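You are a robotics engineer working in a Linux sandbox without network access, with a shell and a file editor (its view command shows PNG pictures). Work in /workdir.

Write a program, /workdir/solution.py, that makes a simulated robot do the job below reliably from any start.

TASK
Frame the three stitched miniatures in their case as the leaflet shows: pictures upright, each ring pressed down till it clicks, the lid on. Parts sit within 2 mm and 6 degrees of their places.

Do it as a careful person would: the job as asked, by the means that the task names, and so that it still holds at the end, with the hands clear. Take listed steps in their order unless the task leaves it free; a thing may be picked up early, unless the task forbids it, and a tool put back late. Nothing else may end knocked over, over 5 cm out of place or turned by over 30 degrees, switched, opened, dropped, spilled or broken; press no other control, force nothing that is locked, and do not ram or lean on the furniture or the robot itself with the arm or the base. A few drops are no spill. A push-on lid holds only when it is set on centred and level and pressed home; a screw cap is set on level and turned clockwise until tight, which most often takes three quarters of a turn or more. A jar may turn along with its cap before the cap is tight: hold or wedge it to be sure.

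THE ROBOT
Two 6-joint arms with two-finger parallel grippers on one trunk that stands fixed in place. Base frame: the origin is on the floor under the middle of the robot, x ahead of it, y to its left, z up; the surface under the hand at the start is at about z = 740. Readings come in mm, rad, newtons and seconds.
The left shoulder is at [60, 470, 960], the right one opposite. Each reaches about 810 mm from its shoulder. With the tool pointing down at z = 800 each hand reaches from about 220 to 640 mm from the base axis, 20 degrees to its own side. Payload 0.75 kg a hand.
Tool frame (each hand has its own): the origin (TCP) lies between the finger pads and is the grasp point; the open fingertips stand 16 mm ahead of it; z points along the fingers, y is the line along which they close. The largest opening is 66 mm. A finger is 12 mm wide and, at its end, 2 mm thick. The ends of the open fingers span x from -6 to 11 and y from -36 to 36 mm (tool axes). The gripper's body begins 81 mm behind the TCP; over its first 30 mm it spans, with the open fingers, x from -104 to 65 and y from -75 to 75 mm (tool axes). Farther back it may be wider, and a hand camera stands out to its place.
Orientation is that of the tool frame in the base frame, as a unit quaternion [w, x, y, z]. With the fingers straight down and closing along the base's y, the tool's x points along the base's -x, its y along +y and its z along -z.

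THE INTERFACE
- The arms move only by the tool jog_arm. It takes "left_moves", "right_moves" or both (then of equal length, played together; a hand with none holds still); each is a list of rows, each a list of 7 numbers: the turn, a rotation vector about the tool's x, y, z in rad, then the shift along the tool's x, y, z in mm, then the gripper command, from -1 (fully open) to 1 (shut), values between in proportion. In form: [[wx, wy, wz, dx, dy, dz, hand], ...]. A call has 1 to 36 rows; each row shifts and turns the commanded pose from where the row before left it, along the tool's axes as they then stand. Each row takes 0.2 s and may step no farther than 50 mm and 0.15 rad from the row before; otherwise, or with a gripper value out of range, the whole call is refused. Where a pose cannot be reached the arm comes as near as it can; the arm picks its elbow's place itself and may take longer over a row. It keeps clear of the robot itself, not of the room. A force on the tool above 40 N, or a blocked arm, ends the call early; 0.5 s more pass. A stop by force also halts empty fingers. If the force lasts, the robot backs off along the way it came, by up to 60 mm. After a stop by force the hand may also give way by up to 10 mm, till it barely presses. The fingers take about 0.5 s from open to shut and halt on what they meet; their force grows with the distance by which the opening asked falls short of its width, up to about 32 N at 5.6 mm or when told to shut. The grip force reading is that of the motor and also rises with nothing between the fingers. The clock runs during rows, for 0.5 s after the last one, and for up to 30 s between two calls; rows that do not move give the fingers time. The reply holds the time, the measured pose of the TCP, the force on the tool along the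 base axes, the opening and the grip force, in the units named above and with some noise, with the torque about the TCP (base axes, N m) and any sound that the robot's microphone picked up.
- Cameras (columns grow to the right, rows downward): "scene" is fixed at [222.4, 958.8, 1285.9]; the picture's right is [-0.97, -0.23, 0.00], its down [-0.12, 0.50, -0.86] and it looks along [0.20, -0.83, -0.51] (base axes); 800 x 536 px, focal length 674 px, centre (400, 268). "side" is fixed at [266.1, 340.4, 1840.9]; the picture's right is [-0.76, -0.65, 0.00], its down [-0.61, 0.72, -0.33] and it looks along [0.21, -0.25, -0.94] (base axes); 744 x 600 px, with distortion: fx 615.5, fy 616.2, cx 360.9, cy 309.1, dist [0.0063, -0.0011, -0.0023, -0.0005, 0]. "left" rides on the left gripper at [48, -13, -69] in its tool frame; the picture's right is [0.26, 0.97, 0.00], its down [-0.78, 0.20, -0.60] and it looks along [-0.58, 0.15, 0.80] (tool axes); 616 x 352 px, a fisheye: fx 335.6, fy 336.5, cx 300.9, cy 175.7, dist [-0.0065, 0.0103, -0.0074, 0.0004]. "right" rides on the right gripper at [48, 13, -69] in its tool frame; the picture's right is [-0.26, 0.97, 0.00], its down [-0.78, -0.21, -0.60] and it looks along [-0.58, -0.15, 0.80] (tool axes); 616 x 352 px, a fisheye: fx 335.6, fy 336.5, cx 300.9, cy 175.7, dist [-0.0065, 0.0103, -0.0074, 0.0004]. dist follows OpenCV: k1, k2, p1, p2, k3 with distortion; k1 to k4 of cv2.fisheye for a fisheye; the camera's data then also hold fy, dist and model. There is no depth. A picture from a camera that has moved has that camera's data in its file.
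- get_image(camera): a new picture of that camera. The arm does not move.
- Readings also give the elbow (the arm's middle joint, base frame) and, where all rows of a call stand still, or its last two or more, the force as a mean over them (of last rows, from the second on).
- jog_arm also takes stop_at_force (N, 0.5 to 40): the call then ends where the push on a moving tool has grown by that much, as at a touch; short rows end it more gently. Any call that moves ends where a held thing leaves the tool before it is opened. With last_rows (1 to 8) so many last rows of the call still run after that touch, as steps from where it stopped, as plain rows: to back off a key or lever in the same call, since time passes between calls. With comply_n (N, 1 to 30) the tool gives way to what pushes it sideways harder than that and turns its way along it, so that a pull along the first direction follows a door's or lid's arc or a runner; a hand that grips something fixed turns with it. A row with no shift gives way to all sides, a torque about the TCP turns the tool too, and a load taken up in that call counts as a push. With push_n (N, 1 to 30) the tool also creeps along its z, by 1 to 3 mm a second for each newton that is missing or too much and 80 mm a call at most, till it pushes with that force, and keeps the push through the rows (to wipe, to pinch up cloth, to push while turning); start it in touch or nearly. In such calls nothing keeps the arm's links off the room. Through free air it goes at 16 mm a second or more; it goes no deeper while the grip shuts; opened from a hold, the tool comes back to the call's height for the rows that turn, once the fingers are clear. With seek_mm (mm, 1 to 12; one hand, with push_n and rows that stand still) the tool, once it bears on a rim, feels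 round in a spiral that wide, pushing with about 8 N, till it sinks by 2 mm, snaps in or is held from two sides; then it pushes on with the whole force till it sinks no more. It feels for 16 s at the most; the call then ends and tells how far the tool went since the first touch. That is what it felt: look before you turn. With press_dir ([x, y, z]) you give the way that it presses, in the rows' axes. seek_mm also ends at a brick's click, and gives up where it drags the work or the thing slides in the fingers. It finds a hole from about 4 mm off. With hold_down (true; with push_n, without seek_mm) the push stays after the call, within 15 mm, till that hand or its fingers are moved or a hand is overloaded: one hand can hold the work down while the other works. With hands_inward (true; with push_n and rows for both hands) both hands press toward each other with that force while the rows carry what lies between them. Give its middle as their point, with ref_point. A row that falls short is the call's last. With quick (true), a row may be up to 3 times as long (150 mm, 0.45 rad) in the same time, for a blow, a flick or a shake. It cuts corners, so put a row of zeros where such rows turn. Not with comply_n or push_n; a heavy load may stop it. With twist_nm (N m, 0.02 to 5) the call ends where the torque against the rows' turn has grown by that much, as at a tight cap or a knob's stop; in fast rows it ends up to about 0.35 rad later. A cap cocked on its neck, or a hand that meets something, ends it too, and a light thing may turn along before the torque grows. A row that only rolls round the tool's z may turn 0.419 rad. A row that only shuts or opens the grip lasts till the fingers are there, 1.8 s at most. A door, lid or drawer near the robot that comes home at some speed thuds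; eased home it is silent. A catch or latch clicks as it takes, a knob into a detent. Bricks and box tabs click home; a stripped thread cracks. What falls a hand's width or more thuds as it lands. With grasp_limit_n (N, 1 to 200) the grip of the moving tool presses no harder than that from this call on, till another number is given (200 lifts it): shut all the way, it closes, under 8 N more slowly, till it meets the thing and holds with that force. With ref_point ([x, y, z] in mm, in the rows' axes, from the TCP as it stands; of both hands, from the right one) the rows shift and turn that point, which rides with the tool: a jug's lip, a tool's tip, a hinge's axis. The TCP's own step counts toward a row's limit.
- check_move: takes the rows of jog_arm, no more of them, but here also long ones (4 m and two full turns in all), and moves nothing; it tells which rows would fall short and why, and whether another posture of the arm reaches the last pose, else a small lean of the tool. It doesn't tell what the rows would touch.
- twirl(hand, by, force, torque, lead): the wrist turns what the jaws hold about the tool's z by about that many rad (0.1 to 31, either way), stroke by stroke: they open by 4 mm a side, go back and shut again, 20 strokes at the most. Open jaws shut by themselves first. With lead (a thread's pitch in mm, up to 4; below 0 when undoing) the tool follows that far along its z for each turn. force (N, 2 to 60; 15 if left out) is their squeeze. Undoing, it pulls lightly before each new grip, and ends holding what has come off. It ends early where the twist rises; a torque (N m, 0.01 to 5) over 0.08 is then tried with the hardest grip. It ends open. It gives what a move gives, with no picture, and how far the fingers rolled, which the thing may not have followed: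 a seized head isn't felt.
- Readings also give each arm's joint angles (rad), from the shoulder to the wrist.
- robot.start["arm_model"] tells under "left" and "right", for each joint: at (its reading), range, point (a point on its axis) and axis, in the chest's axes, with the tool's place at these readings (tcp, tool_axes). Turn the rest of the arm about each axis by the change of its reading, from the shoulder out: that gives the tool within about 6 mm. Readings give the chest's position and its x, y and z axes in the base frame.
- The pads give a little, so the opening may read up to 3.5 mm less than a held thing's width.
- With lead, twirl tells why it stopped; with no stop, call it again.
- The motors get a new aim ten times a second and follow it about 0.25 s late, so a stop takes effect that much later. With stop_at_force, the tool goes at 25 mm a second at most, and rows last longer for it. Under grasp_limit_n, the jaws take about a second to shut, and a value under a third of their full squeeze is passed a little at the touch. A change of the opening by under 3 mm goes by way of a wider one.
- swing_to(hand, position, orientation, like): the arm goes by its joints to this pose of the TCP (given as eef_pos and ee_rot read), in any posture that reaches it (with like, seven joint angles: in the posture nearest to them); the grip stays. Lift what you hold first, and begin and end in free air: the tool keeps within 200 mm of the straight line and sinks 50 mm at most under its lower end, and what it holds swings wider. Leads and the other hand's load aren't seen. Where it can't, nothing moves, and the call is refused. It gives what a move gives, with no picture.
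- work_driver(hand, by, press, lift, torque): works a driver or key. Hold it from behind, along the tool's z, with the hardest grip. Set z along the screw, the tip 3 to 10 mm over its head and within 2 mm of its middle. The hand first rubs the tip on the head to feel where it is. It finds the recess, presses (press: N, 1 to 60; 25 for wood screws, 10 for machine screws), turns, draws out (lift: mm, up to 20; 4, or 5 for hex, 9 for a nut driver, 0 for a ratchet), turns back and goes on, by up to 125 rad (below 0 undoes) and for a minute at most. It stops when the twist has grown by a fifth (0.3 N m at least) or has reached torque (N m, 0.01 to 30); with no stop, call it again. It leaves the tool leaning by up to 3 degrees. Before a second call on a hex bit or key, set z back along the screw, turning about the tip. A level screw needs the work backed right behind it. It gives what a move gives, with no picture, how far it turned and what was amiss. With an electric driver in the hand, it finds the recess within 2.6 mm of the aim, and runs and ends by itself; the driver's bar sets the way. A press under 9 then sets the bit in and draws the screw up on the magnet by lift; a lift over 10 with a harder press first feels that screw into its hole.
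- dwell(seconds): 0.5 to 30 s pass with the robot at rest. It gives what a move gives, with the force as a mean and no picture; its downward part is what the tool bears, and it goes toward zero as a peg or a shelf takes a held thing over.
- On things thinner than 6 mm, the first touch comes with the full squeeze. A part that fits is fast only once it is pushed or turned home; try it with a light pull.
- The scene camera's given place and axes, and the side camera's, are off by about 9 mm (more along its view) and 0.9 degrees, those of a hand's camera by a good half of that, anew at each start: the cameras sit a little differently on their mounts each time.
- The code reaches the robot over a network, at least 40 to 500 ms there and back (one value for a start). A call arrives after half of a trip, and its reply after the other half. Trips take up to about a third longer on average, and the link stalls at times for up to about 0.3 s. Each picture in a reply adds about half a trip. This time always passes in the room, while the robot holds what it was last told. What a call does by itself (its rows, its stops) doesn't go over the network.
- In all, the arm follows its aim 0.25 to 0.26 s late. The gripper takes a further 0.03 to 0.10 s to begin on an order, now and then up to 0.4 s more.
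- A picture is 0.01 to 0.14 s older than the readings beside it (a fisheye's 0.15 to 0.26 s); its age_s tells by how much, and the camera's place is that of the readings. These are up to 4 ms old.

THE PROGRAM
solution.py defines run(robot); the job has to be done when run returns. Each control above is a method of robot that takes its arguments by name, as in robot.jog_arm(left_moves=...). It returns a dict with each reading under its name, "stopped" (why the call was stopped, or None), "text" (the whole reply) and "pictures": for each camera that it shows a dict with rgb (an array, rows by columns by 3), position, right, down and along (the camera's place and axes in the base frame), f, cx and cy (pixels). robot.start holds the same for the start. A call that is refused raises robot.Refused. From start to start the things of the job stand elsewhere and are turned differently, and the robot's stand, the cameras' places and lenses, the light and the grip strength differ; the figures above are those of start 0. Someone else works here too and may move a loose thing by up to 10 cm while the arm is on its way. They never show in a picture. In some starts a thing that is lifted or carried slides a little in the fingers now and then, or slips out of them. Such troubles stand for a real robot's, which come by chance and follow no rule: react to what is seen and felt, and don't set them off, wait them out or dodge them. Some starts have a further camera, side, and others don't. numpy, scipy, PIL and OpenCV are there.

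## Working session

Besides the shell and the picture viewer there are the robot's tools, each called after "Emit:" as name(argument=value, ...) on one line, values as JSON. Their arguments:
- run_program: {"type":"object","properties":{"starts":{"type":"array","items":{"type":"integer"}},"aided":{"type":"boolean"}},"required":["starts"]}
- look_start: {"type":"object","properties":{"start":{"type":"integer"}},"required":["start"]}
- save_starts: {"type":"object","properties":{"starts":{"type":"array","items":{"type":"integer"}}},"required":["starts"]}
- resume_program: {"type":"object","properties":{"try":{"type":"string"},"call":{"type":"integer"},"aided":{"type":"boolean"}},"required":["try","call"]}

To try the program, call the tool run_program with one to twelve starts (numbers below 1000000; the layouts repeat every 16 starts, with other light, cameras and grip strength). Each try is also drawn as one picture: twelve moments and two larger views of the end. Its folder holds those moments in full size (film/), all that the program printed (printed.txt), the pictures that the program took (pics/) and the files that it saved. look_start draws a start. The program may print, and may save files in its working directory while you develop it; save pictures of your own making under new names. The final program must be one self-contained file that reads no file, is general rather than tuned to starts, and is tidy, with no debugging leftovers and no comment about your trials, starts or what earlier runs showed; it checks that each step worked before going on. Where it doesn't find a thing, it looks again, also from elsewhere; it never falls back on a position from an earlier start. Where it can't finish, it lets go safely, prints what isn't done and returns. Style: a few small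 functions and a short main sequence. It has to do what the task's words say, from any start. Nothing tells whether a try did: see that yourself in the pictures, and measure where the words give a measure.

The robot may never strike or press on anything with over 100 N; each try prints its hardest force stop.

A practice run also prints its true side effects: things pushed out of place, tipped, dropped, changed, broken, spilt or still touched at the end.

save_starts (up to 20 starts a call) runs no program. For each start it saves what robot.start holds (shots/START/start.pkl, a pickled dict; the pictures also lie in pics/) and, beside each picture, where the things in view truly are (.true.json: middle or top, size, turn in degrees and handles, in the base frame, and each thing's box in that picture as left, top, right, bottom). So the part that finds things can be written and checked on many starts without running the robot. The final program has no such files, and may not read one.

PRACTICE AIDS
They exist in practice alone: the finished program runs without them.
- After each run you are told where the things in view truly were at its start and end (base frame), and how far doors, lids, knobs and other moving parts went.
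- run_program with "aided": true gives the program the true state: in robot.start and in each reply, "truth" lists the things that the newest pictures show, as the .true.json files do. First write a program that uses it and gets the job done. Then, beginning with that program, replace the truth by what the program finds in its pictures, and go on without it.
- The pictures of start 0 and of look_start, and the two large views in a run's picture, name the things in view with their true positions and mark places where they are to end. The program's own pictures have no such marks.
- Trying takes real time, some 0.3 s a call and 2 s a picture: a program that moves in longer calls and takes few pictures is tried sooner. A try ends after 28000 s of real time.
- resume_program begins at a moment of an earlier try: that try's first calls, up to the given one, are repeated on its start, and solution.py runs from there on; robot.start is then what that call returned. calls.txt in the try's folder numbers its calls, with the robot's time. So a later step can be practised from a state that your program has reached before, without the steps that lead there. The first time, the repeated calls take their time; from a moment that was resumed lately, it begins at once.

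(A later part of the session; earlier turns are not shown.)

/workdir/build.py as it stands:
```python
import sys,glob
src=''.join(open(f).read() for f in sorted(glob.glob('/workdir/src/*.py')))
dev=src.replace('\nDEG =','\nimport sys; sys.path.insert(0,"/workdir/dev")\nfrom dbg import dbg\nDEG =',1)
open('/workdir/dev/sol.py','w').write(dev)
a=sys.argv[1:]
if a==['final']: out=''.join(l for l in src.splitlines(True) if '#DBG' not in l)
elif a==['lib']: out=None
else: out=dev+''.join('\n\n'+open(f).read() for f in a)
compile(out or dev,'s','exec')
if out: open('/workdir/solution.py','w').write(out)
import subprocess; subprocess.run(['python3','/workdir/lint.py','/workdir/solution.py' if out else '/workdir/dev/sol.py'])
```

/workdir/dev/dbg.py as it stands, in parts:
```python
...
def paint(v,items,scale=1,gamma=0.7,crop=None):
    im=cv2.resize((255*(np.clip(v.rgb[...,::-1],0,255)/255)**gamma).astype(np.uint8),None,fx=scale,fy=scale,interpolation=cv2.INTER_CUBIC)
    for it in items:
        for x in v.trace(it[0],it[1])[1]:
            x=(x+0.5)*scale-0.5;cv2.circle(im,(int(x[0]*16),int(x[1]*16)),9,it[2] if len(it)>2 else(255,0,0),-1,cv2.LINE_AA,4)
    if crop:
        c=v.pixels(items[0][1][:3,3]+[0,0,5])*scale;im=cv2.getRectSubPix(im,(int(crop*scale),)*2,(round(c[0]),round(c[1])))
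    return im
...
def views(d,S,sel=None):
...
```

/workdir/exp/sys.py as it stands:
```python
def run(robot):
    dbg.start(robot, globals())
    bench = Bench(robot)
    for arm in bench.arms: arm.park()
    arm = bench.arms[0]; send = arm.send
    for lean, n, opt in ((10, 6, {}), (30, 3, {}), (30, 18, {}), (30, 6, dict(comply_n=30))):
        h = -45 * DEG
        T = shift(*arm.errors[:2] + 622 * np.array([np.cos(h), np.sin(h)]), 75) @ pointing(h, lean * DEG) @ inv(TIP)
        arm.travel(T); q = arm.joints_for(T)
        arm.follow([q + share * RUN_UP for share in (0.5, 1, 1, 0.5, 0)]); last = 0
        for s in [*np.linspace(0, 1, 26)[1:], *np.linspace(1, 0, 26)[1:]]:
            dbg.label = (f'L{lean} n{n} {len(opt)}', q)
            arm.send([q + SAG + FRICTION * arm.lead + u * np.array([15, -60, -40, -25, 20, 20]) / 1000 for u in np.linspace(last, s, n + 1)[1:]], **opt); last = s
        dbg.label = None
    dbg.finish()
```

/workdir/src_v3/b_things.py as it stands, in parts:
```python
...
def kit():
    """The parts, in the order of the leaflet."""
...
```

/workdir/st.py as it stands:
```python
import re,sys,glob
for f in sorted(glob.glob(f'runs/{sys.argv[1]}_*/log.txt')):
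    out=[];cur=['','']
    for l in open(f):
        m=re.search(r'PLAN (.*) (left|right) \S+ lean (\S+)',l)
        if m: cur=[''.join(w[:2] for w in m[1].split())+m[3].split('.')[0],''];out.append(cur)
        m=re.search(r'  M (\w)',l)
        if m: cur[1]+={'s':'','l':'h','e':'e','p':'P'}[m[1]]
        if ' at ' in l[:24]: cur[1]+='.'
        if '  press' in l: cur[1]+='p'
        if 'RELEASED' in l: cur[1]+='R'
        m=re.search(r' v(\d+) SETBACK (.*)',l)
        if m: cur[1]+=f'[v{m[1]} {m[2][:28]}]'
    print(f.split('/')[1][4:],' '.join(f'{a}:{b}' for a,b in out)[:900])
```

```bash
cd /workdir; cat src/c_arm.py src/e_plan.py
```

```text
# ---------------------------------------------------------------- the arms

UPPER_ARM, FOREARM, HAND = (59.6, 0, 300), 300, 199.7
TIP = shift(3.9, 0, 16.35)                  # between the fingertips, in the tool's frame
JOINT_LOW = np.array([-1.6, -1.0, 0.45, -1.6, 0.2, -3.0])
JOINT_HIGH = np.array([1.6, 1.215, 2.75, 1.6, 2.05, 3.0])
SAG = np.array([-0.5, -21, -5, 0, -2.5, -1]) / 1000       # what an aim has to lead a joint by,
FRICTION = np.array([2.5, 15, 3.5, 2.5, 1.5, 2.5]) / 1000   # and further by this along its motion
RUN_UP = np.array([5, -12, -15, -14, 15, 10]) / 1000
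TRAVEL_HEIGHT = 85


def forward(q):
    """The tool's pose in the shoulder's frame."""
    return (turn(z=q[0]) @ turn(y=q[1]) @ pose(*UPPER_ARM, 0, q[2], 0) @ pose(0, 0, FOREARM, 0, 0, q[3])
            @ turn(y=q[4]) @ pose(0, 0, HAND, 0, 0, q[5]))


def inverse(tool):
    """The joint angles for one or many poses of the tool in the shoulder's frame."""
    x, y, z = (tool[..., :3, 3] - HAND * tool[..., :3, 2]).T
    upper, crook = norm(UPPER_ARM), np.arctan2(UPPER_ARM[0], UPPER_ARM[2])
    bend = np.arccos(np.clip((x * x + y * y + z * z - upper ** 2 - FOREARM ** 2) / (2 * upper * FOREARM), -1, 1))
    waist = np.arctan2(y, x)
    pitch = np.arctan2(np.hypot(x, y), z) - np.arctan2(np.sin(bend), upper / FOREARM + np.cos(bend))
    m = Rotation.from_euler("ZY", np.stack([waist, pitch + bend], -1)).inv().as_matrix() @ tool[..., :3, :3]
    return np.stack([waist, pitch - crook, bend + crook, np.arctan2(m[..., 1, 2], m[..., 0, 2]),
                     np.arccos(np.clip(m[..., 2, 2], -1, 1)), np.arctan2(m[..., 2, 1], -m[..., 2, 0])], -1)


def pointing(heading, lean):
    """The tool's turn with the fingers down, leaning toward a heading."""
    return turn(z=heading) @ turn(y=np.pi - lean)


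def finger_bodies(width):
    """Convex bodies that cover the fingers, in the tool's frame."""
    blade = [[8.8, 0, 16.4], [-1, 0, 16.4], [8.8, 2.2, 16.4], [20.4, 5.1, -41.5], [20.4, 27.4, -41.5],
             [-29, 7.8, -61], [1, 34, -61]]
    root = [[x, y, z] for y in (5.5, 31) for x, z in ((19, -37), (28, -46), (32, -53), (32, -63), (-29, -63))]
    shares = np.linspace(0, 1, 5)[:, None, None, None]
    for body, side in product((blade, root), (-1, 1)):
        corners = (np.array(body) + [0, width / 2, 0]) * [1, side, 1]
        yield (corners[:, None] * shares + corners * (1 - shares)).reshape(-1, 3)


def finger_edges(width, eye):
    """The fingers' silhouette, in the tool's frame."""
    edges = []
    for side in (-1, 1):
        near, far, back, near_root, back_root, far_root = (np.array([
            [8.8, 0, 16.35], [-1, 0, 16.35], [8.8, 2.2, 16.35],
            [20.4, 5.1, -41.5], [20.4, 27.4, -41.5], [-22, 5.8, -41.5]]) + [0, width / 2, 0]) * [1, side, 1]
        edges.append(line(back, 0.3 * back + 0.7 * back_root, 1.7))
        if width / 2 - side * eye[1] > 10:
            edges += [line(near, far, 1)[1:-1], line(far, far_root, 1.5)]
        elif width / 2 - side * eye[1] < -3:
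            edges.append(line(near, near_root))
    return np.vstack(edges)


class Arm:
    """One arm and its camera. It learns from the case where its joints truly stand."""

    def __init__(self, robot, side):
        self.robot, self.side, self.sign = robot, side, 1 if side == "left" else -1
        self.shoulder = shift(60, 470 * self.sign, 960)
        self.stated_mount = (shift(48.1, -12.6 * self.sign, -69.1)
                             @ turn(z=np.pi / 2 - 0.2595 * self.sign) @ turn(x=-0.6387))
        self.mount = self.stated_mount
        self.errors, self.sightings = np.zeros(15), []
        self.errors[:3] = self.shoulder[:3, 3] - [500, 0, 740 - TABLE]
        self.take_readings(robot.start)
        self.aim, self.opening, self.lead = self.read, 66, np.zeros(6)
        self.course, self.trim, self.mat_colour, self.snaps = inverse(self.read), np.zeros(6), 0, 0

    def take_readings(self, reply):
        w, x, y, z = reply[self.side + "_ee_rot"]
        tool = pose(*reply[self.side + "_eef_pos"], *Rotation.from_quat([x, y, z, w]).as_rotvec())
        self.read, self.width = inv(self.shoulder) @ tool, reply[self.side + "_width"]
        self.force, self.angles = reply[self.side + "_force"], reply[self.side + "_joint angles"]

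    @staticmethod
    def true_pose(q, errors):
        """errors: the shoulder's place, the joints' offsets and the hand's skew."""
        return pose(*errors[:3]) @ forward(q + errors[3:9]) @ pose(*errors[9:])

    @property
    def tool(self):
        return self.true_pose(inverse(self.read), self.errors)

    def joints_for(self, tool):
        return inverse(pose(*-self.errors[:3]) @ tool @ inv(pose(*self.errors[9:]))) - self.errors[3:9]

    def strain(self, tool, bend=0):
        """Zero for an easy pose; it rises toward the joints' limits, and as the elbow falls short of a bend."""
        q = self.joints_for(tool)
        room = (np.minimum(q - JOINT_LOW, JOINT_HIGH - q) / [1, 0.14, 0.14, 0.5, 0.3, 0.4]).min(-1)
        stretch = np.maximum(bend - q[..., 2], 0) / 0.3
        return np.where(room > 0.2, np.maximum(1 - room, 0) ** 2 + stretch ** 2, np.inf)

    def bearing(self, spot):
        """The heading and the distance from the shoulder to a spot."""
        x, y = np.asarray(spot)[:2] - self.errors[:2]
        return np.arctan2(y, x), np.hypot(x, y)

    def send(self, aims, **options):
        """Aims the joints at each of these angles in turn."""
        rows = []
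        for q in aims:
            aim = forward(np.clip(q, JOINT_LOW, JOINT_HIGH))
            step = vector_of(inv(self.aim) @ aim)
            for left in range(int(max(norm(step[:3]) / 49, norm(step[3:]) / 0.148)) + 1, 0, -1):
                step = vector_of(inv(self.aim) @ aim) / left
                way, swing = step[:3].round(1).tolist(), step[3:].round(4).tolist()
                rows.append([*swing, *way, float(1 - self.opening / 33)])
                self.aim = self.aim @ pose(*way, *swing)
        for first in range(0, len(rows), 36):
            reply = self.robot.jog_arm(**{self.side + "_moves": rows[first:first + 36]}, **options)
            self.take_readings(reply)
            self.snaps += "snap" in reply["text"] or "click" in reply["text"]
            dbg.reply(self, reply)  #DBG
            if reply["stopped"] or "out of reach" in reply["text"]:
                self.aim = self.read
                raise Setback(reply["stopped"] or "a pose was out of reach")

    def anchor(self):
        """Gives the robot the aim outright, since rows only tell steps and a stop may shift it."""
        aim = self.shoulder @ self.aim
        with suppress(self.robot.Refused):
            self.take_readings(self.robot.swing_to(
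                hand=self.side, position=aim[:3, 3].tolist(), like=list(self.angles),
                orientation=np.roll(Rotation.from_matrix(aim[:3, :3]).as_quat(), 1).tolist()))
            dbg.log("anchored", (inverse(self.aim) - inverse(self.read)) * 1000)  #DBG

    def follow(self, path, start=None):
        """Goes through these joint angles, leading each joint by its sag and friction."""
        aims, self.course = [], inverse(self.read) if start is None else start
        for q in path:
            self.lead = np.clip(self.lead + (q - self.course) / 0.003, -1, 1)
            aims.append(q + SAG + self.trim + FRICTION * self.lead)
            self.course = q
        self.send(aims + aims[-1:])

    def nudge(self, held, ways):
        """Takes what it holds through small moves (x, y, z, yaw), sparing the sticky elbow."""
        q, free = inverse(self.read), np.eye(6)[[0, 1, 3, 4, 5]] / 1000
        start, ends = self.tool @ held, [self.true_pose(q + step, self.errors) @ held for step in free]
        slopes = np.array([[*(end - start)[:3, 3], *vector_of(end @ inv(start))[3:] * [25, 25, 50]] for end in ends])
        steps = np.linalg.solve(slopes @ slopes.T + 0.01 ** 2 * np.eye(5), slopes[:, [0, 1, 2, 5]]).T @ free
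        self.follow(self.course + np.array(ways) * [1, 1, 1, 50] @ steps, self.course)

    def between(self, start, end, pace):
        """Joint angles along a straight line, pace mm apart, with the wrist rolling evenly."""
        first, last = self.joints_for(start), self.joints_for(end)
        swing = Rotation.align_vectors([end[:3, 2]], [start[:3, 2]])[0].as_rotvec()
        way = end[:3, 3] - start[:3, 3]
        count = int(max(norm(way) / pace, abs(last - first).max() / 0.13)) + 1
        for share in np.arange(1, count + 1) / count:
            q = self.joints_for(pose(*share * way) @ start @ turn(*share * swing @ start[:3, :3]))
            yield np.r_[q[:5], first[5] + share * (last[5] - first[5])]

    def move(self, *targets, pace=30):
        self.follow([q for ends in zip((self.tool, *targets), targets) for q in self.between(*ends, pace)])

    def travel(self, target, height=TRAVEL_HEIGHT):
        """Goes up, across and down, with the fingertips at least at this height in between."""
        ends = [shift(z=max(0, height - (at @ TIP)[2, 3])) @ at for at in (self.tool, target)]
        self.move(*ends, target)

    def settle(self, target, close_enough):
        """Comes to the target from the same side again and again, till it stops close enough."""
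        goal = self.joints_for(target)
        for count in range(8):
            self.follow([goal + share * RUN_UP for share in (0.5, 1, 1, 0.5, 0)])
            self.trim = np.clip(self.trim + (goal - inverse(self.read)) / (count + 1.5), -0.02, 0.02)
            if close_enough():
                break
        dbg.log("  settle", count + 1, (self.tool - target)[:3, 3], self.trim * 1000)  #DBG

    def park(self):
        home = shift(*self.errors[:2] + [250, 0], 200) @ pointing(0, 0)
        if norm(self.tool[:3, 3] - home[:3, 3]) > 40:
            self.travel(home)

    def grip(self, opening):
        self.opening = min(opening, 66)
        self.send([inverse(self.aim)] * 3)

    def picture(self):
        picture = self.robot.get_image(camera=self.side)["pictures"][self.side]
        axes = Rotation.from_matrix(np.c_[picture["right"], picture["down"], picture["along"]])
        self.read = inv(self.shoulder) @ pose(*picture["position"], *axes.as_rotvec()) @ inv(self.stated_mount)
        return picture

    def look(self):
        view = View(self.picture(), self.tool @ self.mount)
        view.white = self.mat_colour
        view = view.without(apply(self.tool, body) for body in finger_bodies(self.width))
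        dbg.view(self, view)  #DBG
        return view

    def learn_mount(self):
        """Finds how the camera sits on the hand, from the fingers at several openings."""
        fits = []
        for opening in (38, 47, 56, 66):
            self.grip(opening)
            view = View(self.picture(), self.stated_mount)
            view.faint = 0.12
            guesses = [shift(*by) for by in product(range(-12, 13, 3), repeat=3)] + [fit.pose for fit in fits]
            fits.append(view.find(partial(finger_edges, self.width), guesses, (6, 6, 6, 0.4, 0.4, 0.4), 4, 8))
            dbg.log("fingers", self.side, fits[-1].score, fits[-1].pose)  #DBG
        self.mount = inv(pose(*np.median([vector_of(fit.pose) for fit in fits], 0))) @ self.stated_mount

    def learn_joints(self, view, fit):
        """Adds a sighting of the case, and fits the arm's errors to all of them."""
        seen = inv(fit.pose) @ view.camera @ inv(self.mount)
        doubt = inv(fit.firmness) + np.diag([0.3] * 3 + [0.1 * DEG] * 3) ** 2
        self.sightings.append((inverse(self.read), inv(seen), np.linalg.cholesky(inv(doubt)).T))
        spread = [300, 300, 5, 0.3, 0.03, 0.03, 0.04, 0.04, 0.06, 1, 1, 1, 0.007, 0.007, 0.007]

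        def misses(errors):
            return np.concatenate([errors * (np.arange(15) > 2) / spread] + [
                weight @ vector_of(self.true_pose(q, errors) @ back) for q, back, weight in self.sightings])
        self.errors = least_squares(misses, self.errors, x_scale=spread,
                                    loss="soft_l1" if len(self.sightings) > 3 else "linear").x
        dbg.log("learn", self.side, fit.score, fit.pose, self.errors * np.r_[1, 1, 1, [1000] * 6, 1, 1, 1, [1000] * 3])  #DBG


# ---------------------------------------------------------------- choosing a grip

Plan = namedtuple("Plan", "cost arm grip goal")
STEADY_BEND = 1.15      # an arm with a straighter elbow stops less exactly


@cache
def grips(part):
    """The tool's poses, in a part's frame, for pinching its sides, and how awkward each is."""
    heading, lean = np.array(list(product(range(0, 360, 15), [*range(-30, 40, 5), *range(40, 53, 3)]))).T * DEG
    poses = [shift(z=part.pinch + 2.3 * abs(np.sin(b))) @ pointing(a, b)
             @ inv(TIP @ shift(1.1 + np.clip(13 * b, -3.5, 3.5))) for a, b in zip(heading, lean)]
    is_round = part.handle.power == 2 and np.ptp(part.handle.half) == 0
    askew = 0.3 * (part.kind == "lid") * np.sin(heading) ** 2 if is_round else 4 * np.sqrt(abs(np.sin(2 * heading)))
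    return np.array(poses), (lean / np.where(lean < 0, 0.4, 0.6)) ** 2 + askew


def span(part, grip):
    """A part's width between the fingers."""
    return 2 / norm(unit(grip[:2, 1]) / part.handle.half, part.handle.power)


def crowding(tools, width, others):
    """By how much the open hand, in these poses, lacks room."""
    fingers = np.array([[x, side * (width / 2 + out), z] for x in (-2, 10) for side in (-1, 1)
                        for out, z in ((3, 16.4), (9, 16.4), (13, 8), (20, -8))])
    return sum(np.maximum(0.5 - clearance(tools, fingers, others), 0)
               + np.maximum(11 - clearance(tools, BODY, others), 0) / 2)


def best_plan(bench, part, start, goals, limit=20):
    """The arm and the grip that take a part from start to one of the goals most easily."""
    (held, awkward), plans = grips(part), []
    for arm in bench.arms:
        taking = awkward * (2 if BASE.holds(goals[0][:3, 3]) else 1) + arm.strain(start @ held, STEADY_BEND - 0.1)
        can = taking < limit
        for goal in goals if can.any() else ():
            costs = taking[can] + arm.strain(goal @ held[can], STEADY_BEND)
            plans += [Plan(cost, arm, grip, goal) for cost, grip in zip(costs, held[can])]
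    best = Plan(99, None, None, None)
    for plan in sorted(plans, key=lambda plan: plan.cost):
        if plan.cost >= min(best.cost, limit):
            break
        tools = np.array([start, shift(z=2.5) @ plan.goal]) @ plan.grip
        cost = plan.cost + crowding(tools, span(part, plan.grip), bench.others(part))
        best = min(best, plan._replace(cost=cost), key=lambda plan: plan.cost)
    return best


def turned(at, ways):
    return [at @ turn(z=2 * np.pi * k / ways) for k in range(ways)]


def stopovers(bench, part):
    """Free, level poses in which a part can be put down on its way; the handiest come first."""
    start, home, room = part.pose[:3, 3], part.home[:3, 3], np.vstack([part.underside(), part.underside(9)])

    def detour(spot):
        stretch = max(bench.nearest_arm(end).bearing(spot)[1] for end in (start, home))
        return 4 * max(stretch, 560) + norm(start[:2] - spot) + norm(home[:2] - spot)
    for spot in sorted(product((-185, -165, -87, -40, 20, 85), range(-440, 441, 40)), key=detour):
        for at in turned(shift(*spot), 8):
            heights = ground(apply(at, room), bench.others(part))
            if np.ptp(heights) == 0 and heights[0] <= 0:
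                yield shift(z=heights[0]) @ at


def choose_plan(bench, part):
    """Straight to its home if one grip serves; else to a stopover, for another grip or hand."""
    homes = turned(part.home, min(part.ways, 12))
    plan = best_plan(bench, part, part.pose, homes)
    for rank, stop in enumerate(stopovers(bench, part)):
        toll = 1.4 + 0.02 * rank
        if toll >= plan.cost:
            break
        first = best_plan(bench, part, part.pose, [stop], plan.cost - toll)
        cost = toll + first.cost + best_plan(bench, part, stop, homes, plan.cost - toll - first.cost).cost
        plan = min(plan, first._replace(cost=cost), key=lambda plan: plan.cost)
    if plan.cost > 15:
        raise Setback("no hand can get at it")
    dbg.log("PLAN", part.name, plan.arm.side, plan.cost, "lean", np.degrees(np.arcsin(-plan.grip[2, 0])), plan.goal)  #DBG
    return plan
```

```bash
cd /workdir; cat src/d_find.py; python3 st.py 020; cat lg.sh; cat dev/dbg.py
```

```text
# ---------------------------------------------------------------- looking

BODY = np.array([[x, y, z] for x, z, wide in (
    (17, -20, 51), (-15, -20, 51), (30, -46, 64), (-28, -55, 64), (25, -79, 75), (-25, -79, 75),
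    (42, -63, 25), (58, -72, 25), (68, -86, 25), (-65, -110, 24), (-104, -98, 24), (-118, -125, 24),
) for y in np.linspace(-wide, wide, wide // 7)])    # outmost points of the hand, in the tool's frame


def plane(xs, ys, z, gap=2):
    x, y = np.mgrid[xs[0]:xs[1]:gap, ys[0]:ys[1]:gap]
    return np.stack([x, y, 0.0 * x + z], -1)


def clearance(tools, points, parts=()):
    """How high the lowest of these points of the tool stands over what lies below it."""
    places = points @ np.swapaxes(tools[..., :3, :3], -1, -2) + tools[..., None, :3, 3]
    return (places[..., 2] - ground(places, parts)).min(-1)


def look_at(arm, spot, distance, swing=0, lean=0, roll=0):
    """Takes a picture with the spot above the fingers, from as near to that stance as may be."""
    tools = []
    for further, more in sorted(product(range(0, 300, 30), range(0, 45, 6)), key=lambda o: o[0] + 4 * o[1]):
        tool = pointing(arm.bearing(spot)[0] + swing * DEG, min(lean + more, 45) * DEG) @ turn(z=roll * DEG)
        sight = apply(tool @ arm.mount, unit(np.array([0, -0.22, 1])) * (distance + further))
        tools.append(shift(*spot - sight) @ tool)
    tools = np.array(tools)
    fine = (arm.strain(tools) < 0.3) & (clearance(tools, BODY) > 72) & ((tools @ TIP)[:, 2, 3] > 68)
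    if not fine.any():
        raise Setback("there is no way to look there")
    arm.travel(tools[fine.argmax()])
    return arm.look()


def spot_case(view, parts=()):
    """Fits the case where the view shows the most of its red velvet."""
    grid = plane((-170, 190), (-350, 350), VELVET_TOP)
    red = view.colours(grid) @ [0, 1, -1]
    red = cv2.blur(np.where(view.shows(view.pixels(grid)), red, np.median(red)), (104, 38))
    x, y, _ = grid.reshape(-1, 3)[red.argmax()]
    guesses = [pose(x, y, z, 0, 0, yaw * DEG) for yaw in range(-30, 31, 3) for z in (-15, 0, 15)]
    fit = view.find(partial(filled_case_edges, parts), guesses + [np.eye(4)], (30, 30, 20, 4, 4, 4), 24, 6)
    fit = view.find(partial(board_edges, parts), [fit.pose], (30, 30, 20, 4, 4, 4), 0)
    dbg.draw(view, partial(board_edges, parts), fit, "spot")  #DBG
    return fit


def calibrate(arm):
    """Finds the case, then learns the arm's errors by looking at it in many postures."""
    arm.anchor()
    arm.learn_mount()
    for y, distance in product((0, 150, -150), (340, 280)):
        view = look_at(arm, np.array([0, y, 0]), distance, lean=5)
        fit = spot_case(view)
        if fit.score > 0.4:
            arm.learn_joints(view, fit)
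            mat = apply(fit.pose, plane((-110, 190), (-300, 300), 0, 10))
            arm.mat_colour = np.median(view.colours(mat[view.shows(view.pixels(mat))]), 0)
            break
    else:
        raise Setback("the case is not to be seen")
    for distance, swing, lean, roll in ((250, 0, 0, 0), (220, 50, 20, 45), (220, -50, 20, -45), (190, 0, 30, 0),
                                        (200, 0, 10, 80), (170, 0, 5, 35), (170, 0, 5, -35), (200, 0, 10, -80)):
        with suppress(Setback):
            view = look_at(arm, np.array([0, 30 * arm.sign, VELVET_TOP]), distance, swing, lean, roll)
            guesses = [turn(z=yaw * DEG) for yaw in (-2, 0, 2)]
            fit = view.find(partial(board_edges, ()), guesses, (15, 15, 15, 3, 3, 3), 24)
            dbg.draw(view, partial(board_edges, ()), fit, "cal")  #DBG
            if fit.score > 0.35:
                arm.learn_joints(view, fit)
    if len(arm.sightings) < 4:
        raise Setback(f"the {arm.side} hand sees the case too badly")
    arm.park()


def round_spots(view, z, radii, least):
    """Places at height z that have edges on all sides, at a distance between the radii."""
    grid = plane((-290, 250), (-620, 620), z, 1.5)
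    pixels = view.pixels(grid)
    near = view.shows(pixels) & (unit(view.eye - grid)[..., 2] > 0.55)
    maps, reach = np.minimum(edge_maps(sample(view.image, pixels), 0.9), 0.5) * near, round(radii[1] / 1.5)
    sides = []
    for k in range(24):
        kernel = np.zeros((2 * reach + 1,) * 2, np.uint8)
        way = np.array([np.cos(k * np.pi / 12), np.sin(k * np.pi / 12)]) / 1.5
        cv2.line(kernel, *[np.round(reach + r * way).astype(int) for r in radii], 1)
        sides.append(cv2.dilate(maps[k % 12], kernel, borderValue=0))
    closed = cv2.GaussianBlur(2 * np.mean(sides, 0), (0, 0), reach / 10)
    peaks = (closed == cv2.dilate(closed, np.ones((21, 21)))) & (closed > least) & (ground(grid) < 20)
    return grid[peaks][np.argsort(-closed[peaks])]


def fit_lying(view, part, spot, others, reach=14):
    """Fits a part that lies, turned any way, up to reach mm from a spot."""
    guesses = [rest @ turn(z=yaw) for rest in resting_poses(part, spot, others) for yaw in part.yaws()]
    pixels = 2 * round(reach * view.focal[0] / norm(view.eye - spot) / 2)
    return view.find(part.edges, guesses, (15, 15, 1.5, 3, 3, 20), pixels)


class Bench:
    """The arms, and what is known of the parts."""

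    def __init__(self, robot):
        self.arms, self.parts = [Arm(robot, "left"), Arm(robot, "right")], kit()

    def others(self, part=None):
        return [other for other in self.parts if other is not part and other.pose is not None]

    def placed(self):
        return [part for part in self.parts if part.done]

    def use(self, arm):
        for other in self.arms:
            if other is not arm:
                other.park()
        return arm

    def nearest_arm(self, spot):
        return min(self.arms, key=lambda arm: arm.bearing(spot)[1])

    def look_at(self, spot, distance, **stance):
        return look_at(self.use(self.nearest_arm(spot)), np.asarray(spot), distance, **stance)

    def follow_case(self):
        """Looks whether the case has been moved, and if so takes the frame of reference along."""
        fit = spot_case(self.look_at((0, 0, VELVET_TOP), 280, lean=5), self.placed())
        dbg.log("CASE", fit.score, fit.pose)  #DBG
        yaw = yaw_of(fit.pose)
        if fit.score > 0.45 and norm([*fit.pose[:2, 3], 100 * yaw]) > 3:
            for arm in self.arms:
                arm.errors[:3] = apply(turn(z=-yaw) @ shift(*-fit.pose[:2, 3]), arm.errors[:3])
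                arm.errors[3] -= yaw

    def identify(self, view, spot, parts):
        """The parts that may lie at a spot, with their fits; the likeliest comes first."""
        below = [other for other in self.others() if other.done or other not in parts]
        fits = [(fit_lying(view, part, spot, below), part) for part in parts]
        fits = [(fit, part) for fit, part in fits if fit.score > 0.42 and part.colour_fits(view, fit.pose)]
        fits.sort(key=lambda pair: -pair[0].score)
        dbg.log("identify", spot, *[f"{p.name} {f.score:.2f}" for f, p in fits[:3]], *[x for f, p in fits[:1] for x in (f.pose, dbg.true(p.name), getattr(p, "col", ""))])  #DBG
        [dbg.draw(view, p.edges, f, p.name) for f, p in fits[:1]]  #DBG
        return fits

    def close_view(self, spot, part, **stance):
        return self.look_at(spot, 230 if part.kind == "lid" else 175, lean=4, **stance)

    def examine(self, view, spot, parts):
        """Notes which of the parts a close view shows at a spot."""
        for fit, part in self.identify(view, spot, parts)[:1]:
            if fit.score > 0.52:
                part.pose = fit.pose

    def loose(self, lid):
        return [part for part in self.parts if not part.done and (part.kind == "lid") == lid]

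    def take_stock(self, view):
        """Notes the parts that a view shows, looking closer where it leaves a doubt."""
        for z, radii, parts in ((44, (6, 12), self.loose(True)), (6, (17, 31), self.loose(False))):
            for spot in round_spots(view, z, radii, 0.88):
                known = [other.pose[:3, 3] + [0, 0, 6] for other in self.others()]
                sight = unit(spot - view.eye)
                if all(part.pose is not None for part in parts) or any(
                        norm(np.cross(place - view.eye, sight)) < 27 for place in known):
                    continue
                fits = self.identify(view, spot, parts)
                if fits and fits[0][0].score > max([0.5] + [fit.score for fit, _ in fits[1:]]) + 0.1:
                    fits[0][1].pose = fits[0][0].pose
                elif fits and fits[0][0].score > 0.48:
                    self.examine(self.close_view(spot, parts[0]), spot, parts)

    def search(self, wanted, near):
        """Looks over the board and the table, outward from a spot, till the parts are found."""
        spots = sorted(product((-150, 0, 140), range(-440, 441, 176), [0]), key=lambda s: norm(np.subtract(s, near)))
        for (distance, swing), spot in product(((270, 0), (210, 30)), spots):
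            if all(part.pose is not None for part in wanted):
                return
            with suppress(Setback):
                view = self.look_at(spot, distance, swing=swing, lean=-6)
                dbg.tag("survey")  #DBG
                self.take_stock(view)

    def find(self, part):
        """Makes sure where a part lies now."""
        last, part.pose = part.pose, None
        spot = np.zeros(3) if last is None else apply(last, [0, 0, 6])
        for roll in () if last is None else (0, 60):
            if part.pose is None:
                view = self.close_view(spot, part, roll=roll)
                fit = view.find(part.upper_edges, [last], (5, 5, 4, 5, 5, 6), 16)
                dbg.log("refind", fit.score, fit.pose)  #DBG
                if fit.score > 0.68 and BASE.holds(spot):
                    part.pose = fit.pose
                else:
                    self.examine(view, spot, self.loose(part.kind == "lid"))
        if part.pose is None:
            self.search([part], spot)
        if part.pose is None:
            raise Setback("it is not to be seen")


start11 ovba25:. ovba25:.hhePR roba0:. roba10:.heeeePR sqba0:. sqba10:..hhePR po52:. po25:.hePRRR mo35:. mo10:.hheeePR sa0:.hePR ovri20:..hhhepppPR rori10:.hhhepPR sqri0:[v148 it is not where it should be] sqri0:.hhePR li10:.heppppppppPR
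start12 ovba20:.hhheeeePR roba35:.hheeeePR sqba10:. sqba10:.heeePR po20:.heePR mo15:. mo20:.hhePR sa20:. sa15:.heePR ovri0:. ovri20:..hepPRRR ovri20:.heePR rori40:.hePR sqri10:.hepPR li25:.hheeppppppPR
start13 ovba25:.[v37 stopped in row 21 (left hand] ovba25:.hhePR roba30:.heeeeeheeePRRR roba25:.hheeeeeheeeePR sqba0:. sqba15:.heePR po46:. po25:.heeePR mo30:.hheePR sa0:. sa15:.heePR ovri0:. ovri25:.hheeepPR rori30:.heepPR sqri15:.hheppPRRR li25:.[v187 stopped in row 11 (right han] li25:.hheepppppPR
start14 ovba35:....hhheeeeehhheeeeePR roba5:. roba10:....hhheeePR sqba15:. sqba10:...hePR po25:.hhePR mo49:. mo10:.hePR sa0:.. sa10:..hhheeeeeheeeeeheeeee[v151 it does not go in] sa0:..hhheeeeehhheeeeehhheeeee[v183 it does not go in] sa0:.hhheePR ovri25:...hhh[v207 it does not get over its hom] ovri25:....hhheepPRRRR ovri25:.heePR rori10:...hhheepPR sqri20:....hhhepPR li10:.hhepppppPR
start4 ovba10:.hePR roba20:.heePR sqba35:.hhePR po-5:.hePR mo20:.hheePR sa20:. sa25:.hhePR ovri0:. ovri10:.hheepPRRRR ovri10:.heePR rori30:.hepPR sqri25:.hhheepppPR li35:.hheepppppppPR
start5 ovba15:.hheePR roba20:.hheeeeePRRR roba20:.hhePR sqba10:. sqba25:.hePR po40:.hhheePR mo20:.hhePR sa15:. sa25:.hhheePR ovri35:. ovri10:.hhepPRRR ovri10:.hhheePRRRR rori30:.heeppPR sqri25:.hhheepppPR li30:.hheeppppppPR
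start7 ovba20:.hePR roba30:.hhheeeeePR sqba10:. sqba10:.heeeeehheeeePR po20:.hhePRRR mo30:.hheePR sa30:. sa10:..hheePR ovri20:.heepPR rori20:.hhepPR sqri10:..heppPR li30:.hhepppppPR
start9 ovba15:.hePR roba20:.hhheeeePR sqba-5:. sqba25:.hePR po15:.heePR mo20:.hheePR sa35:.heeePR ovri20:.hheepPR rori30:.heepppPR sqri35:[v125 it is not where it should be] sqri25:. sqri25:.hepPR li30:.hhepppppppPR
#!/bin/bash
# lg.sh run from count [pattern] [width]
sed -n "/PLAN/,\$p" runs/$1/log.txt | grep -E "${4:-PLAN|  M |RELEASED|SETBACK|NOTE|home|press}" | sed -E 's/^ *[0-9]+ +[0-9]+ //; s/-0\.0/0/g; s/\.0([] ])/\1/g; s/  +/ /g; s/([[ -])0\./\1./g' | tail -n +$2 | head -$3 | cut -c1-${5:-170}
import numpy as np, cv2, pickle, sys, os, time
sys.path.insert(0,'/workdir')
from mont import mont
from scipy.spatial.transform import Rotation
cv2.setNumThreads(1)
np.set_printoptions(precision=2,suppress=True,linewidth=250)
def paint(v,items,scale=1,gamma=0.7,crop=None):
    im=cv2.resize((255*(np.clip(v.rgb[...,::-1],0,255)/255)**gamma).astype(np.uint8),None,fx=scale,fy=scale,interpolation=cv2.INTER_CUBIC)
    for it in items:
        for x in v.trace(it[0],it[1])[1]:
            x=(x+0.5)*scale-0.5;cv2.circle(im,(int(x[0]*16),int(x[1]*16)),9,it[2] if len(it)>2 else(255,0,0),-1,cv2.LINE_AA,4)
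    if crop:
        c=v.pixels(items[0][1][:3,3]+[0,0,5])*scale;im=cv2.getRectSubPix(im,(int(crop*scale),)*2,(round(c[0]),round(c[1])))
    return im
def fmt(x):
    if isinstance(x,np.ndarray) and x.shape==(4,4): x=np.r_[x[:3,3],Rotation.from_matrix(x[:3,:3]).as_euler('XYZ',degrees=True)]
    if isinstance(x,np.ndarray): return '['+' '.join('%.1f'%v for v in x.ravel())+']'
    return '%.2f'%x if isinstance(x,(float,np.floating)) else str(x)
def short(n): return n.replace(' frame','').replace(' miniature','').replace('case lid','lid')
class Dbg:
    f=None;truth={}
    def start(s,robot,g):
        s.f=open('log.txt','w');s.views=[];s.t0=time.time();s.T=0;s.g=g;os.makedirs('o',exist_ok=True);s.truth={};s.seen(robot.start);s.im=None;s.vf=open('views.pkl','wb');s.calls=0;s.jf=open('joints.pkl','wb')
        gi=robot.get_image
        def get_image(**k):
            r=gi(**k);s.seen(r);s.pic=r['pictures'][k['camera']];s.calls+=1;return r
        try: robot.get_image=get_image
        except Exception as e: print(e)
    def seen(s,r):
        for t in r.get('truth') or []: s.truth[short(t['name'])]=t
    def true(s,n):
        if n not in s.truth: return ''
        t=s.truth[n];c=s.truth['miniature case']['centre'];return 'TRUE'+fmt(np.r_[np.subtract(t['centre'],[c[0],c[1],748.6+t['size'][2]/2]),t['tilt'],(t['yaw']+270)%360-180])
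    def log(s,*a):
        if s.f: print('%4d %4d c%d v%d'%(time.time()-s.t0,s.T,s.calls,len(s.views)-1),*map(fmt,a),file=s.f,flush=True)
    def reply(s,arm,r):
        s.T=r['time_s'];s.calls+=1;s.r=r;n=[l for l in r['text'].split('\n') if l and not l.startswith(('stops so far','left_','right_','chest','time','left joints','right joints'))]
        if n: s.log('NOTE',*n)
        I=s.g['inverse'];pickle.dump(dict(c=s.calls,t=s.T,side=arm.side,aim=I(arm.aim),read=I(arm.read),q=np.array(r[arm.side+'_joint angles'] if arm.side+'_joint angles' in r else r[arm.side+'_joint_angles']),F=r[arm.side+'_force'],M=r[arm.side+'_torque'],w=arm.width,lead=arm.lead,trim=arm.trim,course=arm.course,fn=sys._getframe(3).f_code.co_name,tag=getattr(s,'label',None)),s.jf);s.jf.flush()
    def view(s,arm,v):
        v.id=len(s.views);s.views.append(1);s.im=None
        p=dict(s.pic);p['rgb']=cv2.imencode('.png',p['rgb'])[1]
        pickle.dump(dict(id=v.id,side=arm.side,pic=p,camera=v.camera,tool=arm.tool,width=arm.width,truth=dict(s.truth),white=getattr(v,'white',0)),s.vf);s.vf.flush()
    def tag(s,*t):
        if s.f: pickle.dump(dict(id=len(s.views)-1,tag=t),s.vf);s.vf.flush()
    def draw(s,v,model,fit,txt=''):
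        if not s.f: return
        if s.im is None: s.im=paint(v,[],1.5);s.k=0
        col=[(255,0,0),(0,255,0),(0,0,255),(255,0,255)][s.k%4];s.k+=1
        for x in v.trace(model,fit.pose)[1]:
            x=(x+0.5)*1.5-0.5;cv2.circle(s.im,(int(x[0]*16),int(x[1]*16)),9,col,-1,cv2.LINE_AA,4)
        cv2.putText(s.im,'v%d %s %.2f'%(v.id,txt,fit.score),(5,540-18*s.k),0,0.55,(0,255,255),1);cv2.imwrite('o/%03d.jpg'%v.id,s.im)
    def save(s,bench,name,**extra):
        if not s.f: return
        os.makedirs('ck',exist_ok=True)
        pickle.dump(dict(arms=[{k:v for k,v in a.__dict__.items() if k!='robot'} for a in bench.arms],parts=[{k:v for k,v in p.__dict__.items() if k in('pose','done')} for p in bench.parts],truth=s.truth,extra=extra),open('ck/%d.pkl'%s.calls,'wb'));s.log('CK',name)
    def restore(s,bench,run,call):
        d=pickle.load(open(f'/workdir/runs/{run}/ck/{call}.pkl','rb'))
        for a,x in zip(bench.arms+bench.parts,d['arms']+d['parts']): a.__dict__.update(x)
        s.truth={**d['truth'],**s.truth};return d['extra']
    def hook(s,*a): pass
    def finish(s): s.log('END cpu',time.process_time())
dbg=Dbg()
def views(d,S,sel=None):
    out={}
    with open(d+'/views.pkl','rb') as f:
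        while 1:
            try: x=pickle.load(f)
            except Exception: break
            if 'tag' in x: out[x['id']]['tags'].append(x['tag'])
            else: out[x['id']]=x;x['tags']=[]
    for x in out.values():
        if sel is None or (x['id'] in sel if not isinstance(sel,str) else any(t[0]==sel for t in x['tags'])):
            p=dict(x['pic']);p['rgb']=cv2.imdecode(p['rgb'],1)
            v=S.View(p,x['camera']).without(S.apply(x['tool'],b) for b in S.finger_bodies(x['width']));v.x=x;v.id=x['id'];v.white=x['white'];yield v

def joints(d):
    out=[]
    with open(d+'/joints.pkl','rb') as f:
        while 1:
            try: out.append(pickle.load(f))
            except Exception: return out
def plot(series,w=400,h=260,title='',xr=None,yr=None):
    im=np.full((h,w,3),255,np.uint8);X=np.concatenate([s[0] for s in series]);Y=np.concatenate([s[1] for s in series])
    x0,x1=xr or (X.min(),X.max());y0,y1=yr or (Y.min(),Y.max())
    for k,(x,y) in enumerate(series):
        p=np.c_[10+(np.array(x)-x0)/(x1-x0+1e-9)*(w-20),h-10-(np.array(y)-y0)/(y1-y0+1e-9)*(h-30)].round().astype(np.int32);c=[(200,0,0),(0,0,220),(0,150,0),(150,0,150),(0,140,200),(0,0,0)][k%6]
        cv2.polylines(im,[p],False,c,1,cv2.LINE_AA);[cv2.circle(im,tuple(map(int,q)),2,c,-1) for q in p]
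    cv2.putText(im,'%s x%.0f..%.0f y%.0f..%.0f'%(title,x0,x1,y0,y1),(3,13),0,0.42,(0,0,0),1);cv2.rectangle(im,(0,0),(w,h),(160,160,160));return im
```

```bash
cd /workdir; for s in 4 5 7 9 11 12 13 14; do echo == $s; grep -E "RELEASED (oval|posy)" runs/020_start$s/log.txt | sed -E 's/^ *[0-9]+ +[0-9]+ //' | cut -c1-150; done; grep -E "RELEASED round back" runs/020_start{5,13}/log.txt | cut -c1-190
```

```text
== 4
c114 v40 RELEASED oval back 0.87 [-0.3 0.4 0.2 -0.8 0.2 -1.4] hi 0.51 TRUE[0.0 68.0 15.4 0.0 0.0]
c198 v69 RELEASED posy 0.81 [-1.1 1.2 -0.6 1.5 1.3 -0.0] hi 0.16 TRUE[-1.0 68.0 19.9 0.0 -1.0]
c344 v111 RELEASED oval ring 0.87 [0.8 0.0 1.5 1.3 -0.8 2.8] hi 2.22 TRUE[0.0 68.0 23.4 0.0 1.0]
c348 v113 RELEASED oval ring 0.84 [-1.0 0.7 -2.3 4.6 0.8 6.4] hi -0.32 TRUE[0.0 68.0 23.4 0.0 1.0]
c350 v114 RELEASED oval ring 0.83 [-0.0 -0.4 -0.6 0.5 1.5 2.3] hi 0.12 TRUE[0.0 68.0 23.4 0.0 1.0]
c352 v115 RELEASED oval ring 0.88 [-0.3 -2.5 -3.1 -0.1 1.6 -0.8] hi -2.31 TRUE[0.0 68.0 23.4 0.0 1.0]
c377 v124 RELEASED oval ring 0.87 [0.3 -0.3 0.2 0.4 -0.8 1.0] hi 0.60 TRUE[0.0 68.0 23.4 0.0 3.0]
== 5
c122 v44 RELEASED oval back 0.89 [-0.4 -0.0 0.0 0.3 0.7 0.0] hi 0.38 TRUE[0.0 68.0 15.4 0.0 -2.0]
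c283 v96 RELEASED posy 0.84 [-0.3 0.2 0.7 -0.0 0.1 -1.8] hi 0.69 TRUE[1.0 69.0 19.9 0.0 -3.0]
c428 v138 RELEASED oval ring 0.85 [-0.4 0.4 -0.7 0.8 5.1 4.6] hi 1.94 TRUE[1.0 68.0 23.4 0.0 175.0]
c432 v140 RELEASED oval ring 0.87 [-2.6 1.9 -4.8 10.3 3.1 5.6] hi -0.28 TRUE[1.0 68.0 23.4 0.0 175.0]
c434 v141 RELEASED oval ring 0.84 [-0.4 0.0 -0.3 0.5 4.5 2.2] hi 1.98 TRUE[1.0 68.0 23.4 0.0 175.0]
c467 v152 RELEASED oval ring 0.88 [-0.2 0.7 -1.1 1.5 4.5 5.4] hi 1.22 TRUE[-1.0 68.0 23.4 0.0 177.0]
c471 v154 RELEASED oval ring 0.87 [-1.6 1.4 -3.6 6.0 1.8 3.4] hi -0.93 TRUE[-1.0 68.0 23.4 0.0 177.0]
c473 v155 RELEASED oval ring 0.88 [-0.1 -0.1 -0.1 0.5 4.8 4.2] hi 2.29 TRUE[-1.0 68.0 23.4 0.0 177.0]
c475 v156 RELEASED oval ring 0.83 [-0.0 -0.7 -1.5 -0.2 0.7 -3.9] hi -1.08 TRUE[-1.0 68.0 23.4 0.0 177.0]
== 7
c115 v42 RELEASED oval back 0.85 [0.5 0.3 0.0 0.3 0.5 -0.3] hi 0.32 TRUE[-1.0 68.0 15.4 0.0 178.0]
c259 v91 RELEASED posy 0.86 [-2.2 -1.0 1.4 -0.3 0.5 -2.1] hi 1.61 TRUE[-1.0 67.0 19.9 0.0 -2.0]
c263 v93 RELEASED posy 0.86 [-1.4 -0.8 0.3 -1.0 0.2 -2.0] hi 0.60 TRUE[-1.0 67.0 19.9 0.0 -2.0]
c265 v94 RELEASED posy 0.84 [-1.1 -0.4 0.3 -0.8 -0.4 -1.9] hi 0.68 TRUE[-1.0 67.0 19.9 0.0 -2.0]
c372 v132 RELEASED oval ring 0.82 [0.9 0.8 0.9 1.5 -0.1 2.7] hi 1.54 TRUE[-1.0 67.0 23.4 0.0 -1.0]
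== 9
c119 v42 RELEASED oval back 0.85 [0.3 -0.5 0.1 0.2 -0.2 0.4] hi 0.25 TRUE[1.0 67.0 15.4 0.0 -179.0]
c248 v80 RELEASED posy 0.88 [0.3 -0.7 0.6 -0.1 -0.1 -0.4] hi 0.62 TRUE[1.0 68.0 19.9 0.0 -1.0]
c373 v113 RELEASED oval ring 0.80 [-0.2 0.6 0.5 0.5 0.2 1.1] hi 0.71 TRUE[0.0 67.0 23.4 0.0 -179.0]
== 11
c142 v47 RELEASED oval back 0.84 [0.1 -0.3 0.0 -1.2 -0.3 1.3] hi 0.54 TRUE[0.0 68.0 15.4 0.0 179.0]
c299 v94 RELEASED posy 0.87 [-1.5 -0.2 2.1 -0.0 1.0 0.4] hi 2.47 TRUE[0.0 68.0 19.9 0.0 0.0]
c303 v96 RELEASED posy 0.82 [-0.5 0.1 0.6 -0.2 -0.1 0.0] hi 0.70 TRUE[0.0 68.0 19.9 0.0 0.0]
c305 v97 RELEASED posy 0.83 [0.2 -0.1 -1.1 -0.9 -1.6 0.4] hi -0.40 TRUE[0.0 68.0 19.9 0.0 0.0]
c431 v135 RELEASED oval ring 0.83 [0.2 -0.0 0.8 -1.7 0.1 0.5] hi 1.52 TRUE[1.0 69.0 23.4 0.0 177.0]
== 12
c139 v47 RELEASED oval back 0.81 [-0.7 0.2 0.2 0.4 -0.1 -0.6] hi 0.38 TRUE[0.0 68.0 15.4 0.0 -179.0]
c269 v86 RELEASED posy 0.85 [-0.9 0.2 0.3 -0.2 -0.2 0.3] hi 0.41 TRUE[-1.0 68.0 19.9 0.0 0.0]
c430 v131 RELEASED oval ring 0.87 [0.7 0.2 -0.2 0.2 5.2 11.3] hi 2.47 TRUE[0.0 68.0 23.4 0.0 178.0]
c434 v133 RELEASED oval ring 0.84 [-2.1 2.1 -5.5 9.9 4.4 8.4] hi -0.90 TRUE[0.0 68.0 23.4 0.0 178.0]
c436 v134 RELEASED oval ring 0.82 [0.5 -0.3 0.1 0.3 3.7 4.2] hi 2.03 TRUE[0.0 68.0 23.4 0.0 178.0]
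c465 v143 RELEASED oval ring 0.83 [-0.3 0.5 0.0 0.6 -1.4 -1.5] hi 0.77 TRUE[0.0 67.0 23.4 0.0 -179.0]
== 13
c145 v48 RELEASED oval back 0.83 [-0.5 0.4 -0.1 -0.8 0.3 -1.8] hi 0.33 TRUE[0.0 68.0 15.4 0.0 0.0]
c348 v117 RELEASED posy 0.87 [-0.7 -0.5 0.2 -0.2 -0.1 0.7] hi 0.26 TRUE[-1.0 67.0 19.9 0.0 0.0]
c495 v160 RELEASED oval ring 0.79 [-0.4 0.6 0.2 -0.2 0.3 0.4] hi 0.42 TRUE[0.0 67.0 23.4 0.0 1.0]
== 14
c163 v58 RELEASED oval back 0.84 [-0.0 0.1 0.1 -0.7 -0.1 -0.7] hi 0.38 TRUE[1.0 68.0 15.4 0.0 -3.0]
c326 v105 RELEASED posy 0.84 [-0.8 -1.0 0.4 0.1 0.6 -2.6] hi 0.59 TRUE[0.0 67.0 19.9 0.0 -4.0]
c698 v224 RELEASED oval ring 0.82 [-0.2 -0.7 0.9 -0.1 -0.1 -5.4] hi 0.97 TRUE[1.0 68.0 23.4 0.0 174.0]
c702 v226 RELEASED oval ring 0.78 [-1.4 -1.4 2.8 -3.1 3.2 0.4] hi 4.84 TRUE[1.0 68.0 23.4 0.0 174.0]
c704 v227 RELEASED oval ring 0.84 [0.8 -0.8 -1.2 -2.2 0.1 -3.3] hi -0.30 TRUE[1.0 68.0 23.4 0.0 174.0]
c706 v228 RELEASED oval ring 0.86 [0.1 -1.6 1.1 -0.2 -1.0 -7.9] hi 1.64 TRUE[1.0 68.0 23.4 0.0 174.0]
c736 v237 RELEASED oval ring 0.85 [-0.3 -0.5 1.0 0.0 1.5 1.8] hi 1.71 TRUE[0.0 68.0 23.4 0.0 177.0]
runs/020_start5/log.txt: 510  331 c162 v58 RELEASED round back 0.88 [0.0 -0.6 2.7 -5.0 -1.7 0.1] hi 5.15 TRUE[0.0 0.0 17.4 5.0 -95.0]
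runs/020_start5/log.txt: 516  336 c166 v60 RELEASED round back 0.87 [-0.2 -0.3 3.2 -4.3 -0.8 0.3] hi 5.21 TRUE[0.0 0.0 17.4 5.0 -95.0]
runs/020_start5/log.txt: 521  339 c168 v61 RELEASED round back 0.89 [0.3 -0.7 2.9 -4.5 -1.7 -0.2] hi 5.15 TRUE[0.0 0.0 17.4 5.0 -95.0]
runs/020_start5/log.txt: 589  388 c200 v70 RELEASED round back 0.87 [-0.3 0.0 0.2 -0.2 0.0 -0.1] hi 0.26 TRUE[0.0 0.0 15.4 0.0 -65.0]
runs/020_start13/log.txt: 608  419 c191 v65 RELEASED round back 0.87 [0.3 -0.0 2.7 1.4 -5.1 0.1] hi 5.15 TRUE[0.0 0.0 17.4 5.0 -147.0]
runs/020_start13/log.txt: 622  432 c196 v67 RELEASED round back 0.84 [0.4 -0.4 3.2 1.1 -5.1 0.0] hi 5.67 TRUE[0.0 0.0 17.4 5.0 -147.0]
runs/020_start13/log.txt: 627  436 c198 v68 RELEASED round back 0.86 [-0.0 -0.3 3.4 0.5 -4.6 -0.0] hi 5.61 TRUE[0.0 0.0 17.4 5.0 -147.0]
runs/020_start13/log.txt: 768  534 c252 v86 RELEASED round back 0.85 [-0.2 -0.4 0.5 -0.1 -0.0 -0.2] hi 0.59 TRUE[0.0 1.0 15.4 0.0 -147.0]
```

```bash
cd /workdir; cat hdr.py; cat mont.py; cat > t.py <<'E'
exec(open('/workdir/hdr.py').read())
ims=[]
for s,ids in((12,(131,133,134)),(14,(224,226,228))):
    for v in views(f'runs/020_start{s}',S,ids):
        t=[t for t in v.x['tags'] if t[0]=='sight'][0]
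        p=[p for p in S.kit() if p.name==t[1]][0]
        ims.append(paint(v,[(p.upper_edges,t[3])],2,crop=240))
cv2.imwrite('v/a.png',np.vstack([np.hstack(ims[:3]),np.hstack(ims[3:])]))
E
python3 build.py lib; python3 t.py
```

```text
import sys; sys.path[:0]=['dev']
import sol as S
from sol import *
from dbg import *
import cv2,sys,numpy as np
def mont(ims,cols,scale=1.0,labels=None):
    ims=[cv2.imread(i) if isinstance(i,str) else i for i in ims]
    ims=[cv2.resize(i,None,fx=scale,fy=scale,interpolation=cv2.INTER_AREA if scale<1 else cv2.INTER_CUBIC) for i in ims]
    h=max(i.shape[0] for i in ims); w=max(i.shape[1] for i in ims)
    rows=(len(ims)+cols-1)//cols
    o=np.zeros((rows*h,cols*w,3),np.uint8)
    for k,i in enumerate(ims):
        if i.ndim==2: i=cv2.cvtColor(i,cv2.COLOR_GRAY2BGR)
        o[k//cols*h:k//cols*h+i.shape[0],k%cols*w:k%cols*w+i.shape[1]]=i
        if labels: cv2.putText(o,str(labels[k]),(k%cols*w+3,k//cols*h+14),0,0.45,(0,255,255),1)
    return o
if __name__=='__main__':
    import os
    fs=sys.argv[4:]
    cv2.imwrite(sys.argv[1],mont(fs,int(sys.argv[2]),float(sys.argv[3]),[f[-28:] for f in fs]))
undefined set() unused {'_'}
```

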